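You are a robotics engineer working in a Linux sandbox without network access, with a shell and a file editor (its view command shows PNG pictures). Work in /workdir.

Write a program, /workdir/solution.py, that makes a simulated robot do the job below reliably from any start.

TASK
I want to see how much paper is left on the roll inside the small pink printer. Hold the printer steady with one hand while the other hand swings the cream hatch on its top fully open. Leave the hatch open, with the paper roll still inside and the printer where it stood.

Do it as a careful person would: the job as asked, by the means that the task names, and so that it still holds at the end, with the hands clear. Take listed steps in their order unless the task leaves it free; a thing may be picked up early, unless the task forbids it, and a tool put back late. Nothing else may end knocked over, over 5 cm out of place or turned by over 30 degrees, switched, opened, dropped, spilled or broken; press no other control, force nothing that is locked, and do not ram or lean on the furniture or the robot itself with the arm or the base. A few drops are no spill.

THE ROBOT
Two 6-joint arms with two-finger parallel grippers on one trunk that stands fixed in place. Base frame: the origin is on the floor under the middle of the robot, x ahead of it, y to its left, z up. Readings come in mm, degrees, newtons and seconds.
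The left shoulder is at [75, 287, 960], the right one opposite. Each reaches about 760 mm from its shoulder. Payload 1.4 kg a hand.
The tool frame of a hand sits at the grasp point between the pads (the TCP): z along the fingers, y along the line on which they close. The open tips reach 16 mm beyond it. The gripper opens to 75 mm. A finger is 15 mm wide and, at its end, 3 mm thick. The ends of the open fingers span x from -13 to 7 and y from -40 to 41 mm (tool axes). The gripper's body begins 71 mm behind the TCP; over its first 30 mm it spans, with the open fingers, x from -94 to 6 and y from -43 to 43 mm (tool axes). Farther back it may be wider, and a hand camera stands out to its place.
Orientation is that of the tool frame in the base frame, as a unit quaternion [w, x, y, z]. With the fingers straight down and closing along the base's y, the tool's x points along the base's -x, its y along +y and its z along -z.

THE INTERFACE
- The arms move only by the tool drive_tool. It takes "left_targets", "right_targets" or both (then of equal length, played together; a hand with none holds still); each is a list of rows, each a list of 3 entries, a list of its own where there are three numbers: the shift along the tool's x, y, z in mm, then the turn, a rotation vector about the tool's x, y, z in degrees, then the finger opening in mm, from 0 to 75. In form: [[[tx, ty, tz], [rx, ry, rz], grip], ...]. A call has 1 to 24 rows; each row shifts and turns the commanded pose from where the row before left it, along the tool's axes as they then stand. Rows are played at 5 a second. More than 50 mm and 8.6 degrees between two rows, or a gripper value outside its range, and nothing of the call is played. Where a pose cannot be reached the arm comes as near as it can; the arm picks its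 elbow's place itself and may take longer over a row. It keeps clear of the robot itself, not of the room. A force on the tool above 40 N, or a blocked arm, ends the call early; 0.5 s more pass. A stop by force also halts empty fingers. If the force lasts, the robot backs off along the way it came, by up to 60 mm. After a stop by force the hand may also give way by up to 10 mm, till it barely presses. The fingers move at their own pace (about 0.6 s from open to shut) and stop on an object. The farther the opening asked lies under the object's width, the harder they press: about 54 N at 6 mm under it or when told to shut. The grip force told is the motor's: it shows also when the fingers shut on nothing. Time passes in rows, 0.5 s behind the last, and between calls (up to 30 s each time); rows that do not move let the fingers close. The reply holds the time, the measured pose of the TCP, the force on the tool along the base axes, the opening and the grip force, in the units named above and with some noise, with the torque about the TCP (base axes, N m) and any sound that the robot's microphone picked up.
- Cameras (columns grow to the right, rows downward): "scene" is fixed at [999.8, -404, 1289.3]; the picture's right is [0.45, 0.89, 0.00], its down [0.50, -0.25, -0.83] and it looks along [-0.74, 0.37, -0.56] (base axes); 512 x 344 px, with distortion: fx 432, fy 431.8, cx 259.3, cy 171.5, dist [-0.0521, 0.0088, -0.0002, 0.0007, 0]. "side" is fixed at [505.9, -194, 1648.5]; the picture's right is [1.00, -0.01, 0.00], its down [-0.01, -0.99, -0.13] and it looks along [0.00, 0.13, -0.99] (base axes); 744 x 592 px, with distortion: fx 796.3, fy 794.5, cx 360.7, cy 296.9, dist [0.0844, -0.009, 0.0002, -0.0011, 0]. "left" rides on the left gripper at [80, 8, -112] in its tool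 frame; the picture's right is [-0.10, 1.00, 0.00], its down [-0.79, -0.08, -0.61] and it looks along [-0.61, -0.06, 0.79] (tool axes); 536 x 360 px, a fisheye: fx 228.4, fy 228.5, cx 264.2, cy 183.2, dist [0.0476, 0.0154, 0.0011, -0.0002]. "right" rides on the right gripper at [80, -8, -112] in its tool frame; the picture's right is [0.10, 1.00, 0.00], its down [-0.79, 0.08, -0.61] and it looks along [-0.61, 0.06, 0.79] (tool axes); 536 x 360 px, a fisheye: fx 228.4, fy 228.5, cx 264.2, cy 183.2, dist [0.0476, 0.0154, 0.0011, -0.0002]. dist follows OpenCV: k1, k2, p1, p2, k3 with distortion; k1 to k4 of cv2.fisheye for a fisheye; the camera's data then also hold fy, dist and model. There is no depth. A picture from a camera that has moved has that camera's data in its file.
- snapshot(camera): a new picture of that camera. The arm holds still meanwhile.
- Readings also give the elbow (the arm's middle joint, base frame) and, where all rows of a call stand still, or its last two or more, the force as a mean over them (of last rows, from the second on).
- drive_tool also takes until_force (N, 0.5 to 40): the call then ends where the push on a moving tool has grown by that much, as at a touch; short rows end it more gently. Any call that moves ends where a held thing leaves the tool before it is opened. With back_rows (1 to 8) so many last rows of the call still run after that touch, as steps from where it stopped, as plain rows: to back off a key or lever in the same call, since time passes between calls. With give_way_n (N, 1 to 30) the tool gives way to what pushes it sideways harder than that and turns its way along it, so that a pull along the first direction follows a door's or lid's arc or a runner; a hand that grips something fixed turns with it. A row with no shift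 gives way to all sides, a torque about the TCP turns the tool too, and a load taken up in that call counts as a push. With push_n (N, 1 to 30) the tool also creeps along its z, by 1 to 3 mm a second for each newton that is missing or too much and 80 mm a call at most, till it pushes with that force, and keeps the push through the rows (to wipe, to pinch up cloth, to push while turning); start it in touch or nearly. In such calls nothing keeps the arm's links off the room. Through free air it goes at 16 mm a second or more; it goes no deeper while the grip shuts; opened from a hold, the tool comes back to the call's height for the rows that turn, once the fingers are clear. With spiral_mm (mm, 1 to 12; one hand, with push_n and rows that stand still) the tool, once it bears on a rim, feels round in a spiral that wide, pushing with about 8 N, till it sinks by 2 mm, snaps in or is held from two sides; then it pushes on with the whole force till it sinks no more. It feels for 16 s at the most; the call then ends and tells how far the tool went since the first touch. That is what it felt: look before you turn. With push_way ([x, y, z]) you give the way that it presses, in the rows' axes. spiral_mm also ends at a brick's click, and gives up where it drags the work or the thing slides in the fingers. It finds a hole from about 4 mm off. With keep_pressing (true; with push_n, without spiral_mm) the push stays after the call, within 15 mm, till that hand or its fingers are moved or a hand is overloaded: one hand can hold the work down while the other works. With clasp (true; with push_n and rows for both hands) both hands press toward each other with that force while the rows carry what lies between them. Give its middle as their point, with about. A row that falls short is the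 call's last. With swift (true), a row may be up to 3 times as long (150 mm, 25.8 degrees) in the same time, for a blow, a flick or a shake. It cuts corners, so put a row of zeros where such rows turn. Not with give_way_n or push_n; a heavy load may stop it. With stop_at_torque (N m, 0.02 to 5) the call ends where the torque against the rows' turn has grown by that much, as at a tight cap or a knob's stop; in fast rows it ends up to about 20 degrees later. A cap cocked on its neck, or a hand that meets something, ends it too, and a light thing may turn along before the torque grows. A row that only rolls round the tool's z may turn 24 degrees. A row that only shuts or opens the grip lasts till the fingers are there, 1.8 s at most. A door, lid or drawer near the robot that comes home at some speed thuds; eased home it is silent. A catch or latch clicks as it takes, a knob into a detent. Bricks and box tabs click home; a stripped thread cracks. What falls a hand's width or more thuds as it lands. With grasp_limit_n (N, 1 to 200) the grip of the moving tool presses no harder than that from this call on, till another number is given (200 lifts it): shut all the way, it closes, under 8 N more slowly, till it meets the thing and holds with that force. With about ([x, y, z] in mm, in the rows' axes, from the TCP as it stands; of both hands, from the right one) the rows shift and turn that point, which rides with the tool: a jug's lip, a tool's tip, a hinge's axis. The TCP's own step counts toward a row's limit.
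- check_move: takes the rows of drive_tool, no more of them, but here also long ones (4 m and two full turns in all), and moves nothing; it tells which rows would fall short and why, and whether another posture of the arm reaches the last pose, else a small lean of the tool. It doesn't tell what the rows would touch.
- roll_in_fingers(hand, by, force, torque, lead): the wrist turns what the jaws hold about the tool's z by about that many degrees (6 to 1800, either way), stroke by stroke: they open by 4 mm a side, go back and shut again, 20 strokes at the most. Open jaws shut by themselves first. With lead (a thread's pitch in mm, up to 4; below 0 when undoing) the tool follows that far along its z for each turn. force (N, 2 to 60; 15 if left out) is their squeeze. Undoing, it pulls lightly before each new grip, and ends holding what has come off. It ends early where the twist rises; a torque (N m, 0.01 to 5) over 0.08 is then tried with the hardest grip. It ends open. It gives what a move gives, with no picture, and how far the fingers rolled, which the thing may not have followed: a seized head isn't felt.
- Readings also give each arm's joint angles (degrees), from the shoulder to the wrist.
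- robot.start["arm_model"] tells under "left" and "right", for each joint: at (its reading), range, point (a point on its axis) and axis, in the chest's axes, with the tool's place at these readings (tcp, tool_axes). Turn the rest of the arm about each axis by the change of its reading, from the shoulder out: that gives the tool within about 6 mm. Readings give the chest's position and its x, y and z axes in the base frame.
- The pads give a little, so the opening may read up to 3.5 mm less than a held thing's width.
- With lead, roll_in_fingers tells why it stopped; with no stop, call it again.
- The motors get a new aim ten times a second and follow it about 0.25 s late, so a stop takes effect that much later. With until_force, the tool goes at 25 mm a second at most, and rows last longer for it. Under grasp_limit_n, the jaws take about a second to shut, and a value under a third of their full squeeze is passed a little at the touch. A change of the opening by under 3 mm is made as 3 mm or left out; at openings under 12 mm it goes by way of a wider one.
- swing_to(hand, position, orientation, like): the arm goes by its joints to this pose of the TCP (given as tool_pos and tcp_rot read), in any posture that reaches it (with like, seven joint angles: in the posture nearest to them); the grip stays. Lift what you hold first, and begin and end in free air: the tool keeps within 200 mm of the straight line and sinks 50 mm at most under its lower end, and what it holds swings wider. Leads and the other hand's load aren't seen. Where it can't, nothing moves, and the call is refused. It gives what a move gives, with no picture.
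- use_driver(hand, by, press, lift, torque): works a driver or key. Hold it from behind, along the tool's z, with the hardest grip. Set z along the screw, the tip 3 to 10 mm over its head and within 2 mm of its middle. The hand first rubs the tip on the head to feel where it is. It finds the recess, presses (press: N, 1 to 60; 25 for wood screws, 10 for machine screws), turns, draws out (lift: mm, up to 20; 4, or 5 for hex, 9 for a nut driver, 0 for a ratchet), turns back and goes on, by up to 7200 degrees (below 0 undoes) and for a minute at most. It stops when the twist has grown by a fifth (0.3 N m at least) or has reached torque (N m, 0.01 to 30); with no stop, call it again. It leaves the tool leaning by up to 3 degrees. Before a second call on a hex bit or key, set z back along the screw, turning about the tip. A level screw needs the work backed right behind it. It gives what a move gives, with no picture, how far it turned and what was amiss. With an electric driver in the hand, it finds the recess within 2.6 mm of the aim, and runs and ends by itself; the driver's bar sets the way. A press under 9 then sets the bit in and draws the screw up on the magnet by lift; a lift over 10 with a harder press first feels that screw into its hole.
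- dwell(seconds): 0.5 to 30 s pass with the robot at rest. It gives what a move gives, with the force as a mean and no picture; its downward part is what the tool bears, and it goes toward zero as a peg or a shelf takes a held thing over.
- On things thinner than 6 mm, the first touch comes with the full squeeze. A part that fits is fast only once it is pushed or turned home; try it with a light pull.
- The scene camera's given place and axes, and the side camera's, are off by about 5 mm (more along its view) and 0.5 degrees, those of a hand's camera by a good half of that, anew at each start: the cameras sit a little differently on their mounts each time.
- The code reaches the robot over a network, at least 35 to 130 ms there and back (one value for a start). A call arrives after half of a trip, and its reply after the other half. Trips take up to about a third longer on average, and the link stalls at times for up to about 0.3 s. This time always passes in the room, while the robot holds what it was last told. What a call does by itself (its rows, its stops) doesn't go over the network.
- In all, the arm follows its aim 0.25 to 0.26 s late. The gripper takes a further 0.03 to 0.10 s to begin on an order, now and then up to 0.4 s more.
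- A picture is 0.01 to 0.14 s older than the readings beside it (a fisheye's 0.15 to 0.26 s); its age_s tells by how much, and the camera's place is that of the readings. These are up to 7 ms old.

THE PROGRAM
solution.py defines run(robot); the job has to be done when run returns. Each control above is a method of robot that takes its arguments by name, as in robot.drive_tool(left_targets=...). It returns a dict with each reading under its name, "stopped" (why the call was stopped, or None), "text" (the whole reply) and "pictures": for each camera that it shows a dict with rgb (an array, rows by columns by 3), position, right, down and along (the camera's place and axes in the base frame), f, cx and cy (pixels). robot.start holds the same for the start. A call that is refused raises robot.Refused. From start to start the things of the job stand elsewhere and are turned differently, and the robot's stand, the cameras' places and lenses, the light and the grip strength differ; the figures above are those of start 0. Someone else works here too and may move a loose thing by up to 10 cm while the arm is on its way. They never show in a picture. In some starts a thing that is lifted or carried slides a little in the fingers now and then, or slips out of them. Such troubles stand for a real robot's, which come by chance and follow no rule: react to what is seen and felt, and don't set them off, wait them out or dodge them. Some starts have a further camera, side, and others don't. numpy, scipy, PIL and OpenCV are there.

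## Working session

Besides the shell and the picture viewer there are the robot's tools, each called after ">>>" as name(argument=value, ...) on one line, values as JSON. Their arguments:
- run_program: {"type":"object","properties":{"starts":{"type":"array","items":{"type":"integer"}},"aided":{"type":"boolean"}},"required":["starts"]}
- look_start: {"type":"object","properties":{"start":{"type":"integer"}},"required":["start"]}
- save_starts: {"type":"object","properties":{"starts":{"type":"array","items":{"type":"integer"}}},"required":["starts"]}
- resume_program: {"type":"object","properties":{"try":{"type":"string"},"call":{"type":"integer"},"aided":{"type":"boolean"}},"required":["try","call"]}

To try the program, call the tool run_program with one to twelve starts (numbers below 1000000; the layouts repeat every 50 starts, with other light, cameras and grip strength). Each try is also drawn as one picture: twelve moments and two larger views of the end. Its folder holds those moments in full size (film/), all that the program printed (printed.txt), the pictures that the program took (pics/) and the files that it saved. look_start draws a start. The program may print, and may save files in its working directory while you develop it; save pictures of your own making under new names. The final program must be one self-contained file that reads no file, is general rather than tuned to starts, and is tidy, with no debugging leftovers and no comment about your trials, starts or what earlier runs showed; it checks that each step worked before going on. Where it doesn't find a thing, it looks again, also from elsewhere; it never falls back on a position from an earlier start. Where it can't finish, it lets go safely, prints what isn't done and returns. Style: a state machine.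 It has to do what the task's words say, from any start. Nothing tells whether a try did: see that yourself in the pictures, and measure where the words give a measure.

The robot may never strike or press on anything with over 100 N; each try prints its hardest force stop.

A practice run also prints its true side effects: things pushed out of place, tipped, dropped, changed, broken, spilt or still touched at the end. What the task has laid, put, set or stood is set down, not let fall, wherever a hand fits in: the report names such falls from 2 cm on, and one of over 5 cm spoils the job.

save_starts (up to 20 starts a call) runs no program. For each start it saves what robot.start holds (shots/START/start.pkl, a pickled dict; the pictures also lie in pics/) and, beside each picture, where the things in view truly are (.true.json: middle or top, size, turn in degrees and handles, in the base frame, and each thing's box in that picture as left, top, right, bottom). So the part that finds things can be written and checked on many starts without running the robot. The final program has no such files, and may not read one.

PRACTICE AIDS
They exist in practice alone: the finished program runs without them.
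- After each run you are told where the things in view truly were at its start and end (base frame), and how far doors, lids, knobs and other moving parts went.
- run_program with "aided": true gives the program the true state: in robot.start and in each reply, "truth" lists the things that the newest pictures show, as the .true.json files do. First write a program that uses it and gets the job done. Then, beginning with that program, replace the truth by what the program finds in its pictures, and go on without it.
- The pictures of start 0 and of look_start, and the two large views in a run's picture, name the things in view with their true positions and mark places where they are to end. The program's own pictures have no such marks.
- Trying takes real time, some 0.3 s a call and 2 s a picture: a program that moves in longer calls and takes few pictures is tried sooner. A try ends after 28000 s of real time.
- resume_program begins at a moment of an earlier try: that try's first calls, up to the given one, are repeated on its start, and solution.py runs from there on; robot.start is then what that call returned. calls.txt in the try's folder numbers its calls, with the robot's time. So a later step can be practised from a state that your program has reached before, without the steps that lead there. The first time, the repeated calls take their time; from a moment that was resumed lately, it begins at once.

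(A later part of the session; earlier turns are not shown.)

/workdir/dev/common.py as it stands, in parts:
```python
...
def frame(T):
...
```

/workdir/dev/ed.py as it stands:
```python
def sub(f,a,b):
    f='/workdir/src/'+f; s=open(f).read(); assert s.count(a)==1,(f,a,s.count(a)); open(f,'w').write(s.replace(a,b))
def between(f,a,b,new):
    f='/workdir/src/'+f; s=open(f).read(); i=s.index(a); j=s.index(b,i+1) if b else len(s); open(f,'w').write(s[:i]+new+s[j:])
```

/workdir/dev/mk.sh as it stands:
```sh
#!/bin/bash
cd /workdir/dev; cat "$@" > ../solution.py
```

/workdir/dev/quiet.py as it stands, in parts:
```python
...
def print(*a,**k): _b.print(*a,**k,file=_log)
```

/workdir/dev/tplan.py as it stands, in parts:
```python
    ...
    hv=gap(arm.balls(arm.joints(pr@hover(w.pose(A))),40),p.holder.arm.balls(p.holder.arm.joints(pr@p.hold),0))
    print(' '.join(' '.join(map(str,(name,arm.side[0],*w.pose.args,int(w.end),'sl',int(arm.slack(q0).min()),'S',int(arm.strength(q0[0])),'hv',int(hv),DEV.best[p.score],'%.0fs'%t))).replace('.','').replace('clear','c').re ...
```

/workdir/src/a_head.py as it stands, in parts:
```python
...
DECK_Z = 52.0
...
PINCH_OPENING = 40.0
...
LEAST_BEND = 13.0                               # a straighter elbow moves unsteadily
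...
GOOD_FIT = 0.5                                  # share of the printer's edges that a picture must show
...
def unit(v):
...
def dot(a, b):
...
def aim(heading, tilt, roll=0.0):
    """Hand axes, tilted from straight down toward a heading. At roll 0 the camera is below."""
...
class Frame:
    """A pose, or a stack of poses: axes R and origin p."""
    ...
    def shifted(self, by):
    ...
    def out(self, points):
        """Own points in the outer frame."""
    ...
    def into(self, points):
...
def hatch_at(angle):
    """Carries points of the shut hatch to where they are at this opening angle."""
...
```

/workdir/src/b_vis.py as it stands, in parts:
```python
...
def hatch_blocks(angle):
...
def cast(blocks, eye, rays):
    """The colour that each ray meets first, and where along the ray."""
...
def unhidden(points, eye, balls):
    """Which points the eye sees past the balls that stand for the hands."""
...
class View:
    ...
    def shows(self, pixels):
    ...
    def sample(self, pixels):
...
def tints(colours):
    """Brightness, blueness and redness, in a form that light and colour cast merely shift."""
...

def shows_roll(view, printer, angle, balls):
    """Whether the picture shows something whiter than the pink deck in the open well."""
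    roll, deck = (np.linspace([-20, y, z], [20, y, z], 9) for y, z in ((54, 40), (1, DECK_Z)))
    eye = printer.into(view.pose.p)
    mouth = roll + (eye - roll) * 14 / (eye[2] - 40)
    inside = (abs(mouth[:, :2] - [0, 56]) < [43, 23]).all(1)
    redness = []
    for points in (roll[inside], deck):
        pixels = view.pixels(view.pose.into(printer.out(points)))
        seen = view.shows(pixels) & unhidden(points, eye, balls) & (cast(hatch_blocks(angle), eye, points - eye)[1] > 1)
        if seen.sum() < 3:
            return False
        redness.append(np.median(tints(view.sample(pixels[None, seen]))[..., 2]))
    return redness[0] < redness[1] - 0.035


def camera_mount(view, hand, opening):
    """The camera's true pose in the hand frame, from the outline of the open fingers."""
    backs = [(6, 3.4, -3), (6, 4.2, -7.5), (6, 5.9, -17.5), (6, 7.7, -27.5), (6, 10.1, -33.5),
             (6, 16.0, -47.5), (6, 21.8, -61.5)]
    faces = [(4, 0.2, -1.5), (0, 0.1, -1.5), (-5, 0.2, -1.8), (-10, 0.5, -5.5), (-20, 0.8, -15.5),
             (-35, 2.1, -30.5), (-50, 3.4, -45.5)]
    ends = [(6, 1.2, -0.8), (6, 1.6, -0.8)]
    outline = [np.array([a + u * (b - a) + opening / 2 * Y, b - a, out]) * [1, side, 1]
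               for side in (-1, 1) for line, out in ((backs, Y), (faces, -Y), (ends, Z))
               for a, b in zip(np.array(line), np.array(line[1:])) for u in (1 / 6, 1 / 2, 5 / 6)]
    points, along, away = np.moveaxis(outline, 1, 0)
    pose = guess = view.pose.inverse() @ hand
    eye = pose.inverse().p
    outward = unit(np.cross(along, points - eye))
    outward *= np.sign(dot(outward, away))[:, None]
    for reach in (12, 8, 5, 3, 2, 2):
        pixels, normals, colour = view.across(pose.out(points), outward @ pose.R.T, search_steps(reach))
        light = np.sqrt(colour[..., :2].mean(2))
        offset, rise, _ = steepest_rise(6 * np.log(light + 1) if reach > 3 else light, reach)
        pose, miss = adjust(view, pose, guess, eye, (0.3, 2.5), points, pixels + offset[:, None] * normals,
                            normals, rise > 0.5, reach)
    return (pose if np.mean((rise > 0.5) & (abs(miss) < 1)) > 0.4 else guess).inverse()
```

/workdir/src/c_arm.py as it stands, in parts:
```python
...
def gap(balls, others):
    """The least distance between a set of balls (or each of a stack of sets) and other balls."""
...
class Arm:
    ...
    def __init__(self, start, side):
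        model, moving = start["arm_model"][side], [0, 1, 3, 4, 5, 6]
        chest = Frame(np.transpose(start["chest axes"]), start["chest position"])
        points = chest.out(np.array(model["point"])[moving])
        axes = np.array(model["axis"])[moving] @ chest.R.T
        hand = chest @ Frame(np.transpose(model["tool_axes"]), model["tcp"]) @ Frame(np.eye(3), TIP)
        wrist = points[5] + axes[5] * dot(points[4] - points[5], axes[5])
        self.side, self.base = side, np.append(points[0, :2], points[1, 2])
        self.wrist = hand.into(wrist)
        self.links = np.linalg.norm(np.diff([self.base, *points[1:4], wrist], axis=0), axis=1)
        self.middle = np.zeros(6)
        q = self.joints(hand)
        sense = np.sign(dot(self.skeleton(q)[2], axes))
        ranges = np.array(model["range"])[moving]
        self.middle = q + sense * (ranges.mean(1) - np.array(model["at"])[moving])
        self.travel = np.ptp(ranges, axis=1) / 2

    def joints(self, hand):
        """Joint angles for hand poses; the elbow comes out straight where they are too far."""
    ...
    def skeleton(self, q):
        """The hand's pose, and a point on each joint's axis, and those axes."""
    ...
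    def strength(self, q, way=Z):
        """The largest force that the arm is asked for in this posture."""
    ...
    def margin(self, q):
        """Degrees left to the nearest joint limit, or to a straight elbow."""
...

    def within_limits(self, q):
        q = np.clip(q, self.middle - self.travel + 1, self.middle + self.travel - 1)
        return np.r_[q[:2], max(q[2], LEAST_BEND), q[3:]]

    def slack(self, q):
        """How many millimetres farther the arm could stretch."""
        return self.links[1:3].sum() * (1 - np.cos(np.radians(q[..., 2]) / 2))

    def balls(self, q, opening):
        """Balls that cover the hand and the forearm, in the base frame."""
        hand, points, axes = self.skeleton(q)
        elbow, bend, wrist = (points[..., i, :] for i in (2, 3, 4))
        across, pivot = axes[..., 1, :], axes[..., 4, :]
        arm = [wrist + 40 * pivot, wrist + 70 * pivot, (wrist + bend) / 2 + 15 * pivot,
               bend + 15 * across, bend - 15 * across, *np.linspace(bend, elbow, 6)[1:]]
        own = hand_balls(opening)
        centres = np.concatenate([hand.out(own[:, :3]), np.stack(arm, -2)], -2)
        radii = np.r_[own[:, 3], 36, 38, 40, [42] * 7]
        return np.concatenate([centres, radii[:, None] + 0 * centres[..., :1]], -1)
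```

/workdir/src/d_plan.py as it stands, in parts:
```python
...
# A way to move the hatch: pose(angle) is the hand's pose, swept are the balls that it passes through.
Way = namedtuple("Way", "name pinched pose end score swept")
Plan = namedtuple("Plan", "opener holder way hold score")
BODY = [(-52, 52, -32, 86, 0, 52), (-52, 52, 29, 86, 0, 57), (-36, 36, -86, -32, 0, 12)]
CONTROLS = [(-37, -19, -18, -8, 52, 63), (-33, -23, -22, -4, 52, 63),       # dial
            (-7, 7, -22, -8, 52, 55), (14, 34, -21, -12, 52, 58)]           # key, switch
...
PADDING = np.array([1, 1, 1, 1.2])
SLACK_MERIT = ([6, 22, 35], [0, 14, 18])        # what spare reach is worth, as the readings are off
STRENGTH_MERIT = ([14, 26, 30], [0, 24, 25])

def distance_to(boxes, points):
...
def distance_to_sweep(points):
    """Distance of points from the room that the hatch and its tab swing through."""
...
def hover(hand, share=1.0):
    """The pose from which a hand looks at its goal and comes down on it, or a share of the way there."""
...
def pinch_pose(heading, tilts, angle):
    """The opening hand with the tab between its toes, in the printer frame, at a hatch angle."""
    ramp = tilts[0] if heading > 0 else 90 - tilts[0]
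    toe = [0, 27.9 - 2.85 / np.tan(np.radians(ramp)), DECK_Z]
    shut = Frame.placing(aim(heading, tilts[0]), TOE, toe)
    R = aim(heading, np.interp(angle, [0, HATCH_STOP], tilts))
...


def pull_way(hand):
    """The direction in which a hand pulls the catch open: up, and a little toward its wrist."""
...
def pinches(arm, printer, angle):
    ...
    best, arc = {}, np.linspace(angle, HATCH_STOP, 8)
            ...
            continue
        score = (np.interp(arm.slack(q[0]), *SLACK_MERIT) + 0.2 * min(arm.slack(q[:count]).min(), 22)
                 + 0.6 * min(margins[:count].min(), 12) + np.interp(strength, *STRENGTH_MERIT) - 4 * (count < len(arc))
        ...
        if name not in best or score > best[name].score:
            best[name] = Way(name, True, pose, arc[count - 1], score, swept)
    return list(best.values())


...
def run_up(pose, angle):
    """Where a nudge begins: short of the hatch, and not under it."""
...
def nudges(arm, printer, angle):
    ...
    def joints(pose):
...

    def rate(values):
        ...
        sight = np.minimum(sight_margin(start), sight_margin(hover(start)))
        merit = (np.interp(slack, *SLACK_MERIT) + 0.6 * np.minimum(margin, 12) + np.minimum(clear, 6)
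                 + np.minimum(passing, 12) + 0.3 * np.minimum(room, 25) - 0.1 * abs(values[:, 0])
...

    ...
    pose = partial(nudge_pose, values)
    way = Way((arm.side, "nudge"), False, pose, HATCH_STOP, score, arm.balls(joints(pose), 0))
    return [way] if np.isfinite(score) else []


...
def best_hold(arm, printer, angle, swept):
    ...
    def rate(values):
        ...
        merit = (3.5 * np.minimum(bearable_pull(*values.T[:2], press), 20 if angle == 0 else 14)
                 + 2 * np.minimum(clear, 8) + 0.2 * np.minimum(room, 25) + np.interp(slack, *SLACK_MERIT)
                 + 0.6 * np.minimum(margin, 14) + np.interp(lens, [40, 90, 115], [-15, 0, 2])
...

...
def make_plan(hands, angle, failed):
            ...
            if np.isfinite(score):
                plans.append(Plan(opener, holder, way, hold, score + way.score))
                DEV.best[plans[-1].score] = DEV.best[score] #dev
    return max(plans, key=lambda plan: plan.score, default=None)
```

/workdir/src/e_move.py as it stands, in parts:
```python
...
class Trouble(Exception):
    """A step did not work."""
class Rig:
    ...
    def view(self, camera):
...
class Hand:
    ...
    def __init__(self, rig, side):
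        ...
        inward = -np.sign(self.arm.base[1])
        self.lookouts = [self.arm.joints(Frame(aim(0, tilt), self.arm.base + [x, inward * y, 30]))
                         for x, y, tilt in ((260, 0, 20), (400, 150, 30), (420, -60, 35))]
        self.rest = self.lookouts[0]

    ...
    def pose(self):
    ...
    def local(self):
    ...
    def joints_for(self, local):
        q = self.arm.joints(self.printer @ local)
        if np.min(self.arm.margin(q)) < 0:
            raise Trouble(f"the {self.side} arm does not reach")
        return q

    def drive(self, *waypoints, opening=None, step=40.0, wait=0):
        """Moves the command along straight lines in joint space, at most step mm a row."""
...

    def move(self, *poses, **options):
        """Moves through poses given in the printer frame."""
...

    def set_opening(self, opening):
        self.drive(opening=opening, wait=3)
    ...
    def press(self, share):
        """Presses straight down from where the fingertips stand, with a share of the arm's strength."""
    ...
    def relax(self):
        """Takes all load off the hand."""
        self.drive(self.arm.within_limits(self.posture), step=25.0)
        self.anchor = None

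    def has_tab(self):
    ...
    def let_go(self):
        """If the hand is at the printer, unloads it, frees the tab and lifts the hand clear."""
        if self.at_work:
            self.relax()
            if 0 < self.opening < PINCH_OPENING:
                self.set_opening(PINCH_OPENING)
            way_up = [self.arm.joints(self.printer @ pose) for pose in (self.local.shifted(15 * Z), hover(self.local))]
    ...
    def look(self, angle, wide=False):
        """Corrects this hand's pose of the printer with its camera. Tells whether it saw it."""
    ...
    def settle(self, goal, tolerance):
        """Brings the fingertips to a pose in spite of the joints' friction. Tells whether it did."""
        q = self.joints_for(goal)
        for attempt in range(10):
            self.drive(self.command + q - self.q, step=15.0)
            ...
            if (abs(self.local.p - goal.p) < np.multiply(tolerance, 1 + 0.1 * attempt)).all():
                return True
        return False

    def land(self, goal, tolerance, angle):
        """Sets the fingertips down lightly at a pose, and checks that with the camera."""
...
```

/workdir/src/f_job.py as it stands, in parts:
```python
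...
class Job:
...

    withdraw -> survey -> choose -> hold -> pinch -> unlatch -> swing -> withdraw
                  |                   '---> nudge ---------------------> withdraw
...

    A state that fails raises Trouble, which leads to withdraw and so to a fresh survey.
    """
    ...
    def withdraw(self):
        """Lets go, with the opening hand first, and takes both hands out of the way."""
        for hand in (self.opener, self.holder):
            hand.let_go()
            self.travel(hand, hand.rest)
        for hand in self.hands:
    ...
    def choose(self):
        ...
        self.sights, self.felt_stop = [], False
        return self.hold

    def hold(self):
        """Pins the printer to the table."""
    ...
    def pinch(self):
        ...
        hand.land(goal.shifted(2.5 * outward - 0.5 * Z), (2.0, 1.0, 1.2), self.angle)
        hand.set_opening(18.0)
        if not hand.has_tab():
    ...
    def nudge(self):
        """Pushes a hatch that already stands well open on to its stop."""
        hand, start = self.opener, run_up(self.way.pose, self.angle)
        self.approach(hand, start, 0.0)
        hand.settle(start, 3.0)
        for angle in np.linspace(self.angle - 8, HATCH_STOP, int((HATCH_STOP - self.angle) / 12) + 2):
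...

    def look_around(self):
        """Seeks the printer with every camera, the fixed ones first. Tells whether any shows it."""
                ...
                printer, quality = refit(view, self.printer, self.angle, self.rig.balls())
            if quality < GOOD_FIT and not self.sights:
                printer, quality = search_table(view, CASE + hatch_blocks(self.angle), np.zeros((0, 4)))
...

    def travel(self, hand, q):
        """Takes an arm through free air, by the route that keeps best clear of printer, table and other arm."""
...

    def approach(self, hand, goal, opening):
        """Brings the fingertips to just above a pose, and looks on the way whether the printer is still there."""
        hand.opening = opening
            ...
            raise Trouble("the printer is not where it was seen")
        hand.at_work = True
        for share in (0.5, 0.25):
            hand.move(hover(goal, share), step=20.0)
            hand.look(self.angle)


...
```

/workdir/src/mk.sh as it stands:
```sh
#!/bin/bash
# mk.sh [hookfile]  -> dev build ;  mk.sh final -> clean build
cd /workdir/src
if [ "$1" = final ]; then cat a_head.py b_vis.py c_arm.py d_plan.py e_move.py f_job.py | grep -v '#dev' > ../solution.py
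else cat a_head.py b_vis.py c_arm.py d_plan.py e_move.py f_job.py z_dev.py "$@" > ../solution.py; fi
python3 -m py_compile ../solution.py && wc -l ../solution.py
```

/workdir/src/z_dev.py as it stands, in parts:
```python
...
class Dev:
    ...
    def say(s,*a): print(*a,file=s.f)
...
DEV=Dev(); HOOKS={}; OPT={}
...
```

```bash
cd /workdir; cp -r src src_bak2; cd dev; cat > /tmp/e1.py <<'EOF'
from ed import *
# roll check
between('b_vis.py','def shows_roll','def camera_mount','''def shows_roll(view, printer, angle, balls):
    """Whether the picture shows something in the open well that is whiter than the pink around it."""
    roll, eye = np.linspace([-20, 54, 40], [20, 54, 40], 9), printer.into(view.pose.p)
    rim = np.array([[x, y, DECK_Z] for x in (-42, 42) for y in range(0, 80, 10)])
    mouth = roll + (eye - roll) * 14 / (eye[2] - 40)
    redness = []
    for points in (roll[(abs(mouth[:, :2] - [0, 56]) < [43, 23]).all(1)], rim):
        pixels = view.pixels(view.pose.into(printer.out(points)))
        seen = view.shows(pixels) & unhidden(points, eye, balls) & (cast(hatch_blocks(angle), eye, points - eye)[1] > 1)
        if seen.sum() < 3:
            return False
        redness.append(tints(view.sample(pixels[None, seen]))[..., 2])
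    return np.median(redness[0]) < np.percentile(redness[1], 75) - 0.07


''')
# arm
between('c_arm.py','    def within_limits','    def slack','''    def within_limits(self, q):
        """The nearest posture that the joints allow, with the arm still pointing the same way."""
        q = q + max(LEAST_BEND - q[2], 0) * np.array([0, -0.5, 1, -0.5, 0, 0])
        return np.clip(q, self.middle - self.travel + 1, self.middle + self.travel - 1)

    def raised(self, q, height):
        return self.within_limits(self.joints(self.hand(q).shifted(height * Z)))

''')
sub('c_arm.py','''        self.travel = np.ptp(ranges, axis=1) / 2
''','''        self.travel = np.ptp(ranges, axis=1) / 2
        self.reserve = 0.0                      # reach that plans leave unused; grows where it falls short
''')
sub('c_arm.py','''    def balls(self, q, opening):''','''    def slack_merit(self, q):
        """What that spare reach is worth to a plan, given that the readings are off."""
        return np.interp(self.slack(q) - self.reserve, [-60, 6, 22, 35, 65], [-50, 0, 14, 18, 22])

    def balls(self, q, opening):''')
# plan
sub('d_plan.py','''SLACK_MERIT = ([6, 22, 35], [0, 14, 18])        # what spare reach is worth, as the readings are off
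''','')
sub('d_plan.py','np.interp(arm.slack(q[0]), *SLACK_MERIT)','arm.slack_merit(q[0])')
sub('d_plan.py','merit = (np.interp(slack, *SLACK_MERIT)','merit = (arm.slack_merit(q).min(0)')
sub('d_plan.py','+ np.interp(slack, *SLACK_MERIT)','+ arm.slack_merit(q)')
sub('d_plan.py','27.9 - 2.85 /','28.6 - 3.9 /')
sub('d_plan.py','"name pinched pose end score swept"','"name pinched start pose end score swept"')
sub('d_plan.py','Way(name, True, pose,','Way(name, True, pose(angle), pose,')
sub('d_plan.py','Way((arm.side, "nudge"), False, pose,','Way((arm.side, "nudge"), False, run_up(pose, angle), pose,')
# move
sub('e_move.py','''        if np.min(self.arm.margin(q)) < 0:
''','''        if self.arm.margin(q) < 0:
            self.arm.reserve += 15 * (q[2] < LEAST_BEND)
''')
sub('e_move.py','''        self.drive(self.arm.within_limits(self.posture), step=25.0)
        self.anchor = None
''','''        if self.at_work:
            self.drive(self.arm.within_limits(self.posture), step=25.0)
            self.anchor = None
''')
between('e_move.py','    def move(self','    def set_opening','''    def move(self, pose, step=20.0):
        """Moves to a pose given in the printer frame."""
        self.drive(self.joints_for(pose), step=step)

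''')
sub('e_move.py','[x, inward * y, 30]','[x, inward * y, 70]')
sub('e_move.py','((260, 0, 20),','((260, -20, 20),')
between('e_move.py','    def land(self',None,'''    def descend(self, goal, angle):
        """Comes down from hovering to just above a pose, looking on the way."""
        self.at_work = True
        for share in (0.5, 0.25):
            self.move(hover(goal, share))
            self.look(angle)

    def land(self, goal, tolerance, angle):
        """Sets the fingertips down lightly at a pose, and checks that with the camera."""
        self.descend(goal, angle)
        for allowance in (0.8, 1.1, 1.4, 1.7):
            self.settle(goal.shifted(6 * Z), (2.0, 1.5, 3.0))
            self.look(angle)
            self.settle(goal, tolerance)
            if self.look(angle) and (abs(self.local.p - goal.p) < np.add(tolerance, allowance)).all():
                return
            self.move(hover(goal, 0.2))
        raise Trouble(f"the {self.side} fingers did not come down at their place")


''')
sub('e_move.py','''friction. Tells whether it did."""''','''friction."""''')
sub('e_move.py','''                return True
        return False
''','''                return
''')
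sub('e_move.py','for attempt in range(10):','for attempt in range(8):')
# job
between('f_job.py','    withdraw -> survey','    A state that fails','''    withdraw -> survey -> choose -> touch -> poise -> hold -> pinch -> unlatch -> swing -> withdraw
                  |                                     '---> nudge ---------------------> withdraw
                  '-> report

''')
sub('f_job.py','''        for hand in (self.opener, self.holder):
            hand.let_go()
''','''        self.opener.let_go()
        self.holder.relax()
        for hand in (self.opener, self.holder):
            hand.let_go()
''')
between('f_job.py','''        return self.hold

    def hold''','''        hand.set_opening(18.0)''','''        return self.touch

    def touch(self):
        """Sets the holding fingers on the printer's deck."""
        self.approach(self.holder, self.foothold, 0.0)
        self.touched = True
        self.holder.land(self.foothold, (1.5, 1.5, 1.2), self.angle)
        return self.poise

    def poise(self):
        """Brings the opening hand above its place, while the other one bears no load yet."""
        self.approach(self.opener, self.way.start, PINCH_OPENING if self.way.pinched else 0.0)
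        return self.hold

    def hold(self):
        """Pins the printer to the table."""
        self.check_foothold()
        self.holder.press(1.0 if self.angle == 0 else 0.85)
        self.check_foothold()
        return self.pinch if self.way.pinched else self.nudge

    def pinch(self):
        """Takes the hatch's tab by its sides."""
        hand, outward = self.opener, hatch_at(self.angle).R @ -Y * np.sin(np.radians(self.angle))
        hand.land(self.way.start.shifted(2.5 * outward - 0.5 * Z), (2.0, 1.0, 1.2), self.angle)
''')
sub('f_job.py','''        hand, start = self.opener, run_up(self.way.pose, self.angle)
        self.approach(hand, start, 0.0)
''','''        hand, start = self.opener, self.way.start
        hand.descend(start, self.angle)
''')
sub('f_job.py','''    def look_around(self):''','''    def check_foothold(self):
        hand = self.holder
        if not hand.look(self.angle):
            raise Trouble(f"the {hand.side} camera does not show the printer")
        if np.linalg.norm(hand.printer.into(hand.arm.hand(hand.posture).p) - self.foothold.p) > 8:
            raise Trouble("the holding fingers slid")

    def look_around(self):''')
sub('f_job.py','if quality < GOOD_FIT and not self.sights:','if quality < GOOD_FIT and not (self.sights and view.fisheye):')
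between('f_job.py','    def travel(self','    def approach','''    def clearances(self, hand, path):
        """How far an arm keeps from printer and table, and how far from the other arm, along a path."""
        other, balls = next(h for h in self.hands if h is not hand), hand.balls(path)
        near = np.minimum(distance_to(BODY + CONTROLS, balls[..., :3]), balls[..., 2] - 25)
        if self.touched or self.angle > 0:
            near = np.minimum(near, distance_to_sweep(balls[..., :3]))
        return np.array([(near - balls[..., 3]).min(1),
                         gap(hand.arm.balls(path, PINCH_OPENING), other.arm.balls(other.posture, other.width))])

    def travel(self, hand, q):
        """Takes an arm through free air, in an arc as high as it takes to keep well clear of everything."""
        if np.allclose(hand.command, q):
            return
        routes = []
        for heights in product((0, 60, 130), repeat=3):
            via = [hand.arm.raised(j, height) for j, height in zip(np.linspace(hand.command, q, 3), heights) if height]
            path = np.vstack([np.linspace(a, b, 20) for a, b in zip([hand.command, *via], [*via, q])])
            clear, tips = self.clearances(hand, path), hand.arm.hand(path).p
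            at_ends = clear[:, [0, -1], None]
            wanted = np.minimum((at_ends + 0.5 * cdist(tips[[0, -1]], tips)).min(1), [[40], [90]])
            if (clear > np.minimum(at_ends.min(1), [[5], [25]]) - 5).all():
                routes.append(((wanted - clear).max(1).sum() + sum(heights) / 30, via))
                DEV.best[routes[-1][0]] = (heights, (wanted - clear).max(1).round(), clear.min(1).round()) #dev
        DEV.say('   routes', len(routes), routes and DEV.best[min(r[0] for r in routes)]) #dev
        if not routes:
            raise Trouble(f"there is no free way for the {hand.side} arm")
        hand.drive(*min(routes, key=lambda route: route[0])[1], q)

''')
sub('f_job.py','''"""Brings the fingertips to just above a pose, and looks on the way whether the printer is still there."""''','''"""Lets a hand hover above a pose, and looks whether the printer is still there."""''')
sub('f_job.py','''        hand.at_work = True
        for share in (0.5, 0.25):
            hand.move(hover(goal, share), step=20.0)
            hand.look(self.angle)
''','')
EOF
PYTHONPATH=. python3 /tmp/e1.py
python3 - <<'EOF'
s=open('tplan.py').read()
s=s.replace("    print(' '.join(","""    ha=p.holder.arm; qh=ha.joints(pr@p.hold); rest=arm.joints(Frame(aim(0,20),arm.base+[260,20*np.sign(arm.base[1]),70]))
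    tr=gap(arm.balls(np.linspace(rest,arm.joints(pr@hover(w.start)),12)[:9],40),ha.balls(qh,0)).min()
    cr=(arm.skeleton(q0[0])[1][4]-ha.skeleton(qh)[1][4])[1]*np.sign(arm.base[1])
    print('tr%d cr%d'%(tr,cr),' '.join(""").replace("int(arm.strength(q0[0]))","int(arm.strength(q0[0],pr.R@pull_way(w.start)))").replace(",'%.0fs'%t","")
open('tplan.py','w').write(s)
EOF
(OMP_NUM_THREADS=1 python3 tplan.py $(seq 0 17) > /tmp/p1.txt &  OMP_NUM_THREADS=1 python3 tplan.py $(seq 18 34) > /tmp/p2.txt; wait); cat /tmp/p1.txt /tmp/p2.txt | cut -d'c' -f1-3
```

```text
tr161 cr178 0 r 90 (43, 51) 105 sl 23 S 30 hv 50 [-36 8 47 68 -82] cap 14 H 21 
tr96 cr54 1 l 90 (62, 78) 90 sl 20 S 21 hv 39 [ 35 10 -202 69 -98] cap 16 H 28 
tr58 cr-116 2 r 90 (36, 52) 105 sl 37 S 30 hv 52 [ 27 4 140 69 81] cap 19 H 28 
tr200 cr219 3 r -90 (43, 43) 105 sl 31 S 25 hv 55 [ 24 8 -162 70 -86] cap 20 H 26 
tr169 cr261 4 l -90 (56, 56) 105 sl 22 S 24 hv 48 [ 1 6 47 47 64] cap 24 H 26 
tr174 cr221 5 r -90 (43, 43) 105 sl 60 S 25 hv 46 [ 24 6 -193 56 -54] cap 20 H 27 
tr129 cr236 6 r -90 (43, 43) 105 sl 119 S 30 hv 47 [ 4 7 123 47 -75] cap 24 H 26 
tr146 cr220 7 r -90 (36, 36) 105 sl 131 S 30 hv 46 [ 24 7 -206 54 -58] cap 20 H 27 
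tr130 cr221 8 r -90 (43, 43) 105 sl 166 S 30 hv 42 [ 21 5 159 53 -49] cap 20 H 23 
tr137 cr119 9 r 90 (56, 72) 90 sl 20 S 21 hv 52 [-39 9 5 65 94] cap 13 H 20 
tr119 cr119 10 l 90 (29, 29) 105 sl 21 S 30 hv 44 [ 31 -1 152 59 80] cap 15 H 19 
tr127 cr183 11 r 90 (36, 44) 105 sl 49 S 30 hv 44 [-38 10 -38 55 77] cap 13 H 19 
tr177 cr206 12 r -90 (36, 36) 105 sl 71 S 30 hv 44 [ 27 9 -187 57 -57] cap 20 H 30 
tr125 cr217 13 r -90 (36, 36) 105 sl 76 S 30 hv 44 [ 19 9 -201 57 -56] cap 19 H 19 
tr118 cr60 14 r 90 (36, 44) 105 sl 29 S 30 hv 61 [-39 8 4 65 94] cap 14 H 25 
tr13 cr-145 15 l 90 (56, 64) 105 sl 18 S 29 hv 34 [-39 6 52 70 -74] cap 13 H 23 
tr153 cr196 16 l -90 (29, 29) 105 sl 62 S 30 hv 54 [-37 8 -38 68 80] cap 13 H 19 
tr61 cr11 17 l 90 (36, 44) 105 sl 23 S 30 hv 54 [ 35 11 -210 67 -98] cap 16 H 27 
tr138 cr201 18 l 90 (43, 59) 105 sl 28 S 25 hv 42 [ 30 0 163 60 85] cap 15 H 18 
tr111 cr174 19 r 90 (36, 36) 105 sl 83 S 30 hv 42 [-37 6 36 57 -82] cap 13 H 18 
tr177 cr229 20 l -90 (29, 29) 105 sl 79 S 30 hv 68 [-39 7 4 65 95] cap 14 H 29 
tr30 cr-138 21 r 90 (43, 59) 105 sl 36 S 30 hv 48 [ 29 5 134 69 81] cap 18 H 28 
tr142 cr223 22 l -90 (36, 36) 105 sl 127 S 30 hv 58 [-9 2 65 60 53] cap 26 H 30 
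tr64 cr13 23 l 90 (36, 44) 105 sl 55 S 30 hv 46 [ 27 9 -158 63 -84] cap 20 H 29 
tr163 cr194 24 l 90 (36, 36) 105 sl 24 S 30 hv 54 [ 27 1 155 69 81] cap 20 H 30 
tr82 cr21 25 l 90 (36, 52) 105 sl 50 S 30 hv 46 [ 34 10 -210 62 -101] cap 16 H 28 
tr197 cr207 26 l 90 (43, 69) 105 sl 23 S 25 hv 52 [ 28 -0 160 68 82] cap 20 H 30 
tr74 cr66 27 r 90 (36, 36) 105 sl 102 S 30 hv 60 [-38 7 1 65 95] cap 14 H 25 
tr174 cr235 28 l -90 (29, 29) 105 sl 107 S 30 hv 69 [-39 7 6 66 96] cap 14 H 29 
tr155 cr180 29 r -90 (29, 29) 105 sl 99 S 30 hv 43 [ 27 7 -149 65 -79] cap 20 H 30 
tr71 cr187 30 r -90 (43, 43) 105 sl 39 S 30 hv 54 [ 31 0 157 56 84] cap 14 H 15 
tr88 cr53 31 r -90 (36, 36) 105 sl 51 S 30 hv 55 [ 27 -1 161 67 78] cap 20 H 30 
tr108 cr45 32 l 90 (36, 36) 105 sl 47 S 30 hv 52 [ 33 11 -205 67 -96] cap 17 H 30 
tr201 cr247 33 l -90 (43, 43) 105 sl 28 S 24 hv 68 [-39 7 3 64 97] cap 14 H 23 
tr151 cr220 34 l -90 (36, 36) 105 sl 118 S 30 hv 60 [-6 7 67 59 64] cap 27 H 30 
```

```bash
cd /workdir/dev; cat > /tmp/e1.py <<'EOF'
from ed import *
sub('d_plan.py','''                plans.append(Plan(opener, holder, way, hold, score + way.score))
''','''                wrists = [(h.printer @ pose).out(h.arm.wrist) for h, pose in ((opener, way.start), (holder, hold))]
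                crossed = max(dot(wrists[0] - wrists[1], unit(holder.arm.base - opener.arm.base)), 0)
                plans.append(Plan(opener, holder, way, hold, score + way.score - 0.12 * crossed))
''')
EOF
PYTHONPATH=. python3 /tmp/e1.py; OMP_NUM_THREADS=1 python3 tplan.py 2 15 21; cd ../src; ./mk.sh x3.py
```

```text
tr167 cr178 2 l 90 (43, 59) 105 sl 36 S 25 hv 40 [ 30 0 163 58 85] cap 16 H 21 c 8 r 32 s 261 m 36 a 6 lens 117
tr169 cr192 15 r 90 (50, 76) 90 sl 27 S 20 hv 45 [-36 9 28 60 -87] cap 14 H 19 c 8 r 34 s 196 m 37 a 8 lens 115
tr176 cr202 21 l 90 (43, 59) 105 sl 38 S 25 hv 51 [ 26 0 165 67 86] cap 18 H 22 c 7 r 27 s 222 m 32 a 6 lens 100
1327 ../solution.py
```

>>> run_program(starts=[0,2,15,21,17,30], aided=true)

```text
start 0: the program ran to its end; ended at 79 s after 80 calls; force stops 0; side effects: none; picture: runs/018_start0/film.png
truly, at the start (base frame, mm): thermal printer middle [576.0, -91.0, 778.0], turned -111.0 degrees; thermal printer lid middle [629.0, -112.0, 805.0], turned to -0.0 degrees (shut 0.0, open 105.0); thermal printer power switch middle [553.0, -103.0, 805.0], slid to 0.0 (shut 0.0, open 10.0); print key middle [562.0, -86.0, 802.0], slid to -0.0 (shut 0.0, open 2.0); thermal printer design dial middle [574.0, -60.0, 807.0], turned to -0.0 degrees (shut -45.0, open 45.0)
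truly, at the end (base frame, mm): thermal printer middle [576.0, -91.0, 778.0], turned -111.0 degrees; thermal printer lid middle [665.0, -125.0, 831.0], turned to 105.0 degrees (shut 0.0, open 105.0); thermal printer power switch middle [553.0, -103.0, 805.0], slid to 0.0 (shut 0.0, open 10.0); print key middle [562.0, -86.0, 802.0], slid to -0.0 (shut 0.0, open 2.0); thermal printer design dial middle [574.0, -61.0, 807.0], turned to -0.0 degrees (shut -45.0, open 45.0)
truly, parts that move: thermal printer lid turns from 0 (shut) to 105 (open) degrees: -0 at the start, -0 to 105 on the way, 105 at the end; thermal printer power switch slides from 0 (shut) to 10 (open) mm: 0 at the start, 0 to 0 on the way, 0 at the end; print key slides from 0 (shut) to 2 (open) mm: -0 at the start, -0 to -0 on the way, -0 at the end; thermal printer design dial turns from -45 (shut) to 45 (open) degrees: -0 at the start, -0 to -0 on the way, -0 at the end; october page turns from 0 (shut) to 178 (open) degrees: -0 at the start, -0 to -0 on the way, -0 at the end; blank page turns from 0 (shut) to 178 (open) degrees: -0 at the start, -0 to -0 on the way, -0 at the end; tracker page turns from 0 (shut) to 124 (open) degrees: -0.3 at the start, -0.3 to -0.3 on the way, -0.3 at the end
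Done: the hatch is fully open, the roll is inside and the printer is where it stood.

start 2: the program ran to its end; ended at 162 s after 128 calls; force stops 0; side effects: none; picture: runs/018_start2/film.png
truly, at the start (base frame, mm): thermal printer middle [517.0, -67.0, 778.0], turned -135.0 degrees; thermal printer lid middle [557.0, -108.0, 805.0], turned to -0.0 degrees (shut 0.0, open 105.0); thermal printer power switch middle [492.0, -69.0, 805.0], slid to 0.0 (shut 0.0, open 10.0); print key middle [507.0, -57.0, 802.0], slid to -0.0 (shut 0.0, open 2.0); thermal printer design dial middle [528.0, -38.0, 807.0], turned to -0.0 degrees (shut -45.0, open 45.0)
truly, at the end (base frame, mm): thermal printer middle [517.0, -67.0, 778.0], turned -135.0 degrees; thermal printer lid middle [585.0, -134.0, 831.0], turned to 105.0 degrees (shut 0.0, open 105.0); thermal printer power switch middle [492.0, -68.0, 805.0], slid to 0.0 (shut 0.0, open 10.0); print key middle [507.0, -56.0, 802.0], slid to -0.0 (shut 0.0, open 2.0); paper roll middle [555.0, -105.0, 779.0], turned -135.0 degrees; thermal printer design dial middle [528.0, -38.0, 807.0], turned to 0.0 degrees (shut -45.0, open 45.0)
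truly, parts that move: thermal printer lid turns from 0 (shut) to 105 (open) degrees: -0 at the start, -0 to 105 on the way, 105 at the end; thermal printer power switch slides from 0 (shut) to 10 (open) mm: 0 at the start, 0 to 0 on the way, 0 at the end; print key slides from 0 (shut) to 2 (open) mm: -0 at the start, -0 to -0 on the way, -0 at the end; thermal printer design dial turns from -45 (shut) to 45 (open) degrees: -0 at the start, -0 to -0 on the way, 0 at the end
Step touch failed: the printer is not where it was seen.
Step unlatch failed: a move of the left arm ended early: stopped in row 2 (left hand): the held thing left the tool; the commanded pose is now the measured one.
Done: the hatch is fully open, the roll is inside and the printer is where it stood.

start 15: the program ran to its end; ended at 126 s after 103 calls; force stops 0; side effects: none; picture: runs/018_start15/film.png
truly, at the start (base frame, mm): thermal printer middle [591.0, 69.0, 778.0], turned -53.0 degrees; thermal printer lid middle [636.0, 103.0, 805.0], turned to -0.0 degrees (shut 0.0, open 105.0); thermal printer design dial middle [563.0, 83.0, 807.0], turned to -0.0 degrees (shut -45.0, open 45.0); print key middle [579.0, 60.0, 802.0], slid to -0.0 (shut 0.0, open 2.0); thermal printer power switch middle [589.0, 43.0, 805.0], slid to 0.0 (shut 0.0, open 10.0)
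truly, at the end (base frame, mm): thermal printer middle [591.0, 68.0, 778.0], turned -53.0 degrees; thermal printer lid middle [667.0, 126.0, 831.0], turned to 105.0 degrees (shut 0.0, open 105.0); thermal printer design dial middle [563.0, 83.0, 807.0], turned to 0.0 degrees (shut -45.0, open 45.0); print key middle [579.0, 59.0, 802.0], slid to -0.0 (shut 0.0, open 2.0)
truly, parts that move: thermal printer lid turns from 0 (shut) to 105 (open) degrees: -0 at the start, -0 to 105 on the way, 105 at the end; thermal printer design dial turns from -45 (shut) to 45 (open) degrees: -0 at the start, -0 to -0 on the way, 0 at the end; print key slides from 0 (shut) to 2 (open) mm: -0 at the start, -0 to -0 on the way, -0 at the end; thermal printer power switch slides from 0 (shut) to 10 (open) mm: 0 at the start, 0 to 0 on the way, 0 at the end; october page turns from 0 (shut) to 178 (open) degrees: -0 at the start, -0 to -0 on the way, -0 at the end; blank page turns from 0 (shut) to 178 (open) degrees: -0 at the start, -0 to -0 on the way, -0 at the end
Done: the hatch is fully open, the roll is inside and the printer is where it stood.

start 21: the program ran to its end; ended at 82 s after 76 calls; force stops 0; side effects: none; picture: runs/018_start21/film.png
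truly, at the start (base frame, mm): thermal printer middle [536.0, -39.0, 778.0], turned -124.0 degrees; thermal printer lid middle [583.0, -71.0, 805.0], turned to -0.0 degrees (shut 0.0, open 105.0); thermal printer power switch middle [511.0, -46.0, 805.0], slid to 0.0 (shut 0.0, open 10.0); print key middle [523.0, -31.0, 802.0], slid to -0.0 (shut 0.0, open 2.0); thermal printer design dial middle [541.0, -9.0, 807.0], turned to -0.0 degrees (shut -45.0, open 45.0)
truly, at the end (base frame, mm): thermal printer middle [536.0, -39.0, 778.0], turned -124.0 degrees; thermal printer lid middle [615.0, -93.0, 831.0], turned to 105.0 degrees (shut 0.0, open 105.0); thermal printer power switch middle [511.0, -46.0, 805.0], slid to 0.0 (shut 0.0, open 10.0); print key middle [523.0, -31.0, 802.0], slid to -0.0 (shut 0.0, open 2.0)
truly, parts that move: thermal printer lid turns from 0 (shut) to 105 (open) degrees: -0 at the start, -0 to 105 on the way, 105 at the end; thermal printer power switch slides from 0 (shut) to 10 (open) mm: 0 at the start, 0 to 0 on the way, 0 at the end; print key slides from 0 (shut) to 2 (open) mm: -0 at the start, -0 to -0 on the way, -0 at the end; thermal printer design dial turns from -45 (shut) to 45 (open) degrees: -0 at the start, -0 to -0 on the way, 0 at the end
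Done: the hatch is fully open, the roll is inside and the printer is where it stood.

start 17: the program ran to its end; ended at 149 s after 131 calls; force stops 0; side effects: none; picture: runs/018_start17/film.png
truly, at the start (base frame, mm): thermal printer middle [552.0, 94.0, 778.0], turned -154.0 degrees; thermal printer lid middle [577.0, 43.0, 805.0], turned to -0.0 degrees (shut 0.0, open 105.0); thermal printer power switch middle [527.0, 101.0, 805.0], slid to 0.0 (shut 0.0, open 10.0); print key middle [545.0, 108.0, 802.0], slid to -0.0 (shut 0.0, open 2.0); thermal printer design dial middle [571.0, 118.0, 807.0], turned to -0.0 degrees (shut -45.0, open 45.0)
truly, at the end (base frame, mm): thermal printer middle [552.0, 94.0, 778.0], turned -154.0 degrees; thermal printer lid middle [594.0, 9.0, 831.0], turned to 105.0 degrees (shut 0.0, open 105.0); thermal printer power switch middle [527.0, 101.0, 805.0], slid to 0.0 (shut 0.0, open 10.0); print key middle [545.0, 108.0, 802.0], slid to -0.0 (shut 0.0, open 2.0); thermal printer design dial middle [571.0, 119.0, 807.0], turned to -0.0 degrees (shut -45.0, open 45.0)
truly, parts that move: thermal printer lid turns from 0 (shut) to 105 (open) degrees: -0 at the start, -0 to 105 on the way, 105 at the end; thermal printer power switch slides from 0 (shut) to 10 (open) mm: 0 at the start, 0 to 0 on the way, 0 at the end; print key slides from 0 (shut) to 2 (open) mm: -0 at the start, -0 to -0 on the way, -0 at the end; thermal printer design dial turns from -45 (shut) to 45 (open) degrees: -0 at the start, -0 to -0 on the way, -0 at the end; october page turns from 0 (shut) to 178 (open) degrees: -0 at the start, -0 to -0 on the way, -0 at the end; blank page turns from 0 (shut) to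 178 (open) degrees: -0 at the start, -0 to -0 on the way, -0 at the end
Step unlatch failed: a move of the left arm ended early: stopped in row 2 (left hand): the held thing left the tool; the commanded pose is now the measured one.
Done: the hatch is fully open, the roll is inside and the printer is where it stood.

start 30: the program ran to its end; ended at 74 s after 70 calls; force stops 0; side effects: none; picture: runs/018_start30/film.png
truly, at the start (base frame, mm): thermal printer middle [619.0, -140.0, 778.0], turned 158.0 degrees; thermal printer lid middle [597.0, -193.0, 805.0], turned to -0.0 degrees (shut 0.0, open 105.0); thermal printer power switch middle [608.0, -117.0, 805.0], slid to 0.0 (shut 0.0, open 10.0); print key middle [624.0, -126.0, 802.0], slid to -0.0 (shut 0.0, open 2.0); thermal printer design dial middle [649.0, -139.0, 807.0], turned to -0.0 degrees (shut -45.0, open 45.0)
truly, at the end (base frame, mm): thermal printer middle [619.0, -140.0, 778.0], turned 158.0 degrees; thermal printer lid middle [582.0, -228.0, 831.0], turned to 105.0 degrees (shut 0.0, open 105.0); paper roll middle [598.0, -190.0, 779.0], turned 158.0 degrees; thermal printer power switch middle [608.0, -117.0, 805.0], slid to 0.0 (shut 0.0, open 10.0); print key middle [624.0, -126.0, 802.0], slid to -0.0 (shut 0.0, open 2.0); thermal printer design dial middle [649.0, -139.0, 807.0], turned to 0.0 degrees (shut -45.0, open 45.0)
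truly, parts that move: thermal printer lid turns from 0 (shut) to 105 (open) degrees: -0 at the start, -0 to 105 on the way, 105 at the end; thermal printer power switch slides from 0 (shut) to 10 (open) mm: 0 at the start, 0 to 0 on the way, 0 at the end; print key slides from 0 (shut) to 2 (open) mm: -0 at the start, -0 to -0 on the way, -0 at the end; thermal printer design dial turns from -45 (shut) to 45 (open) degrees: -0 at the start, -0 to -0 on the way, 0 at the end; october page turns from 0 (shut) to 178 (open) degrees: -0 at the start, -0 to -0 on the way, -0 at the end; blank page turns from 0 (shut) to 178 (open) degrees: -0 at the start, -0 to -0 on the way, -0 at the end
Done: the hatch is fully open, the roll is inside and the printer is where it stood.
```

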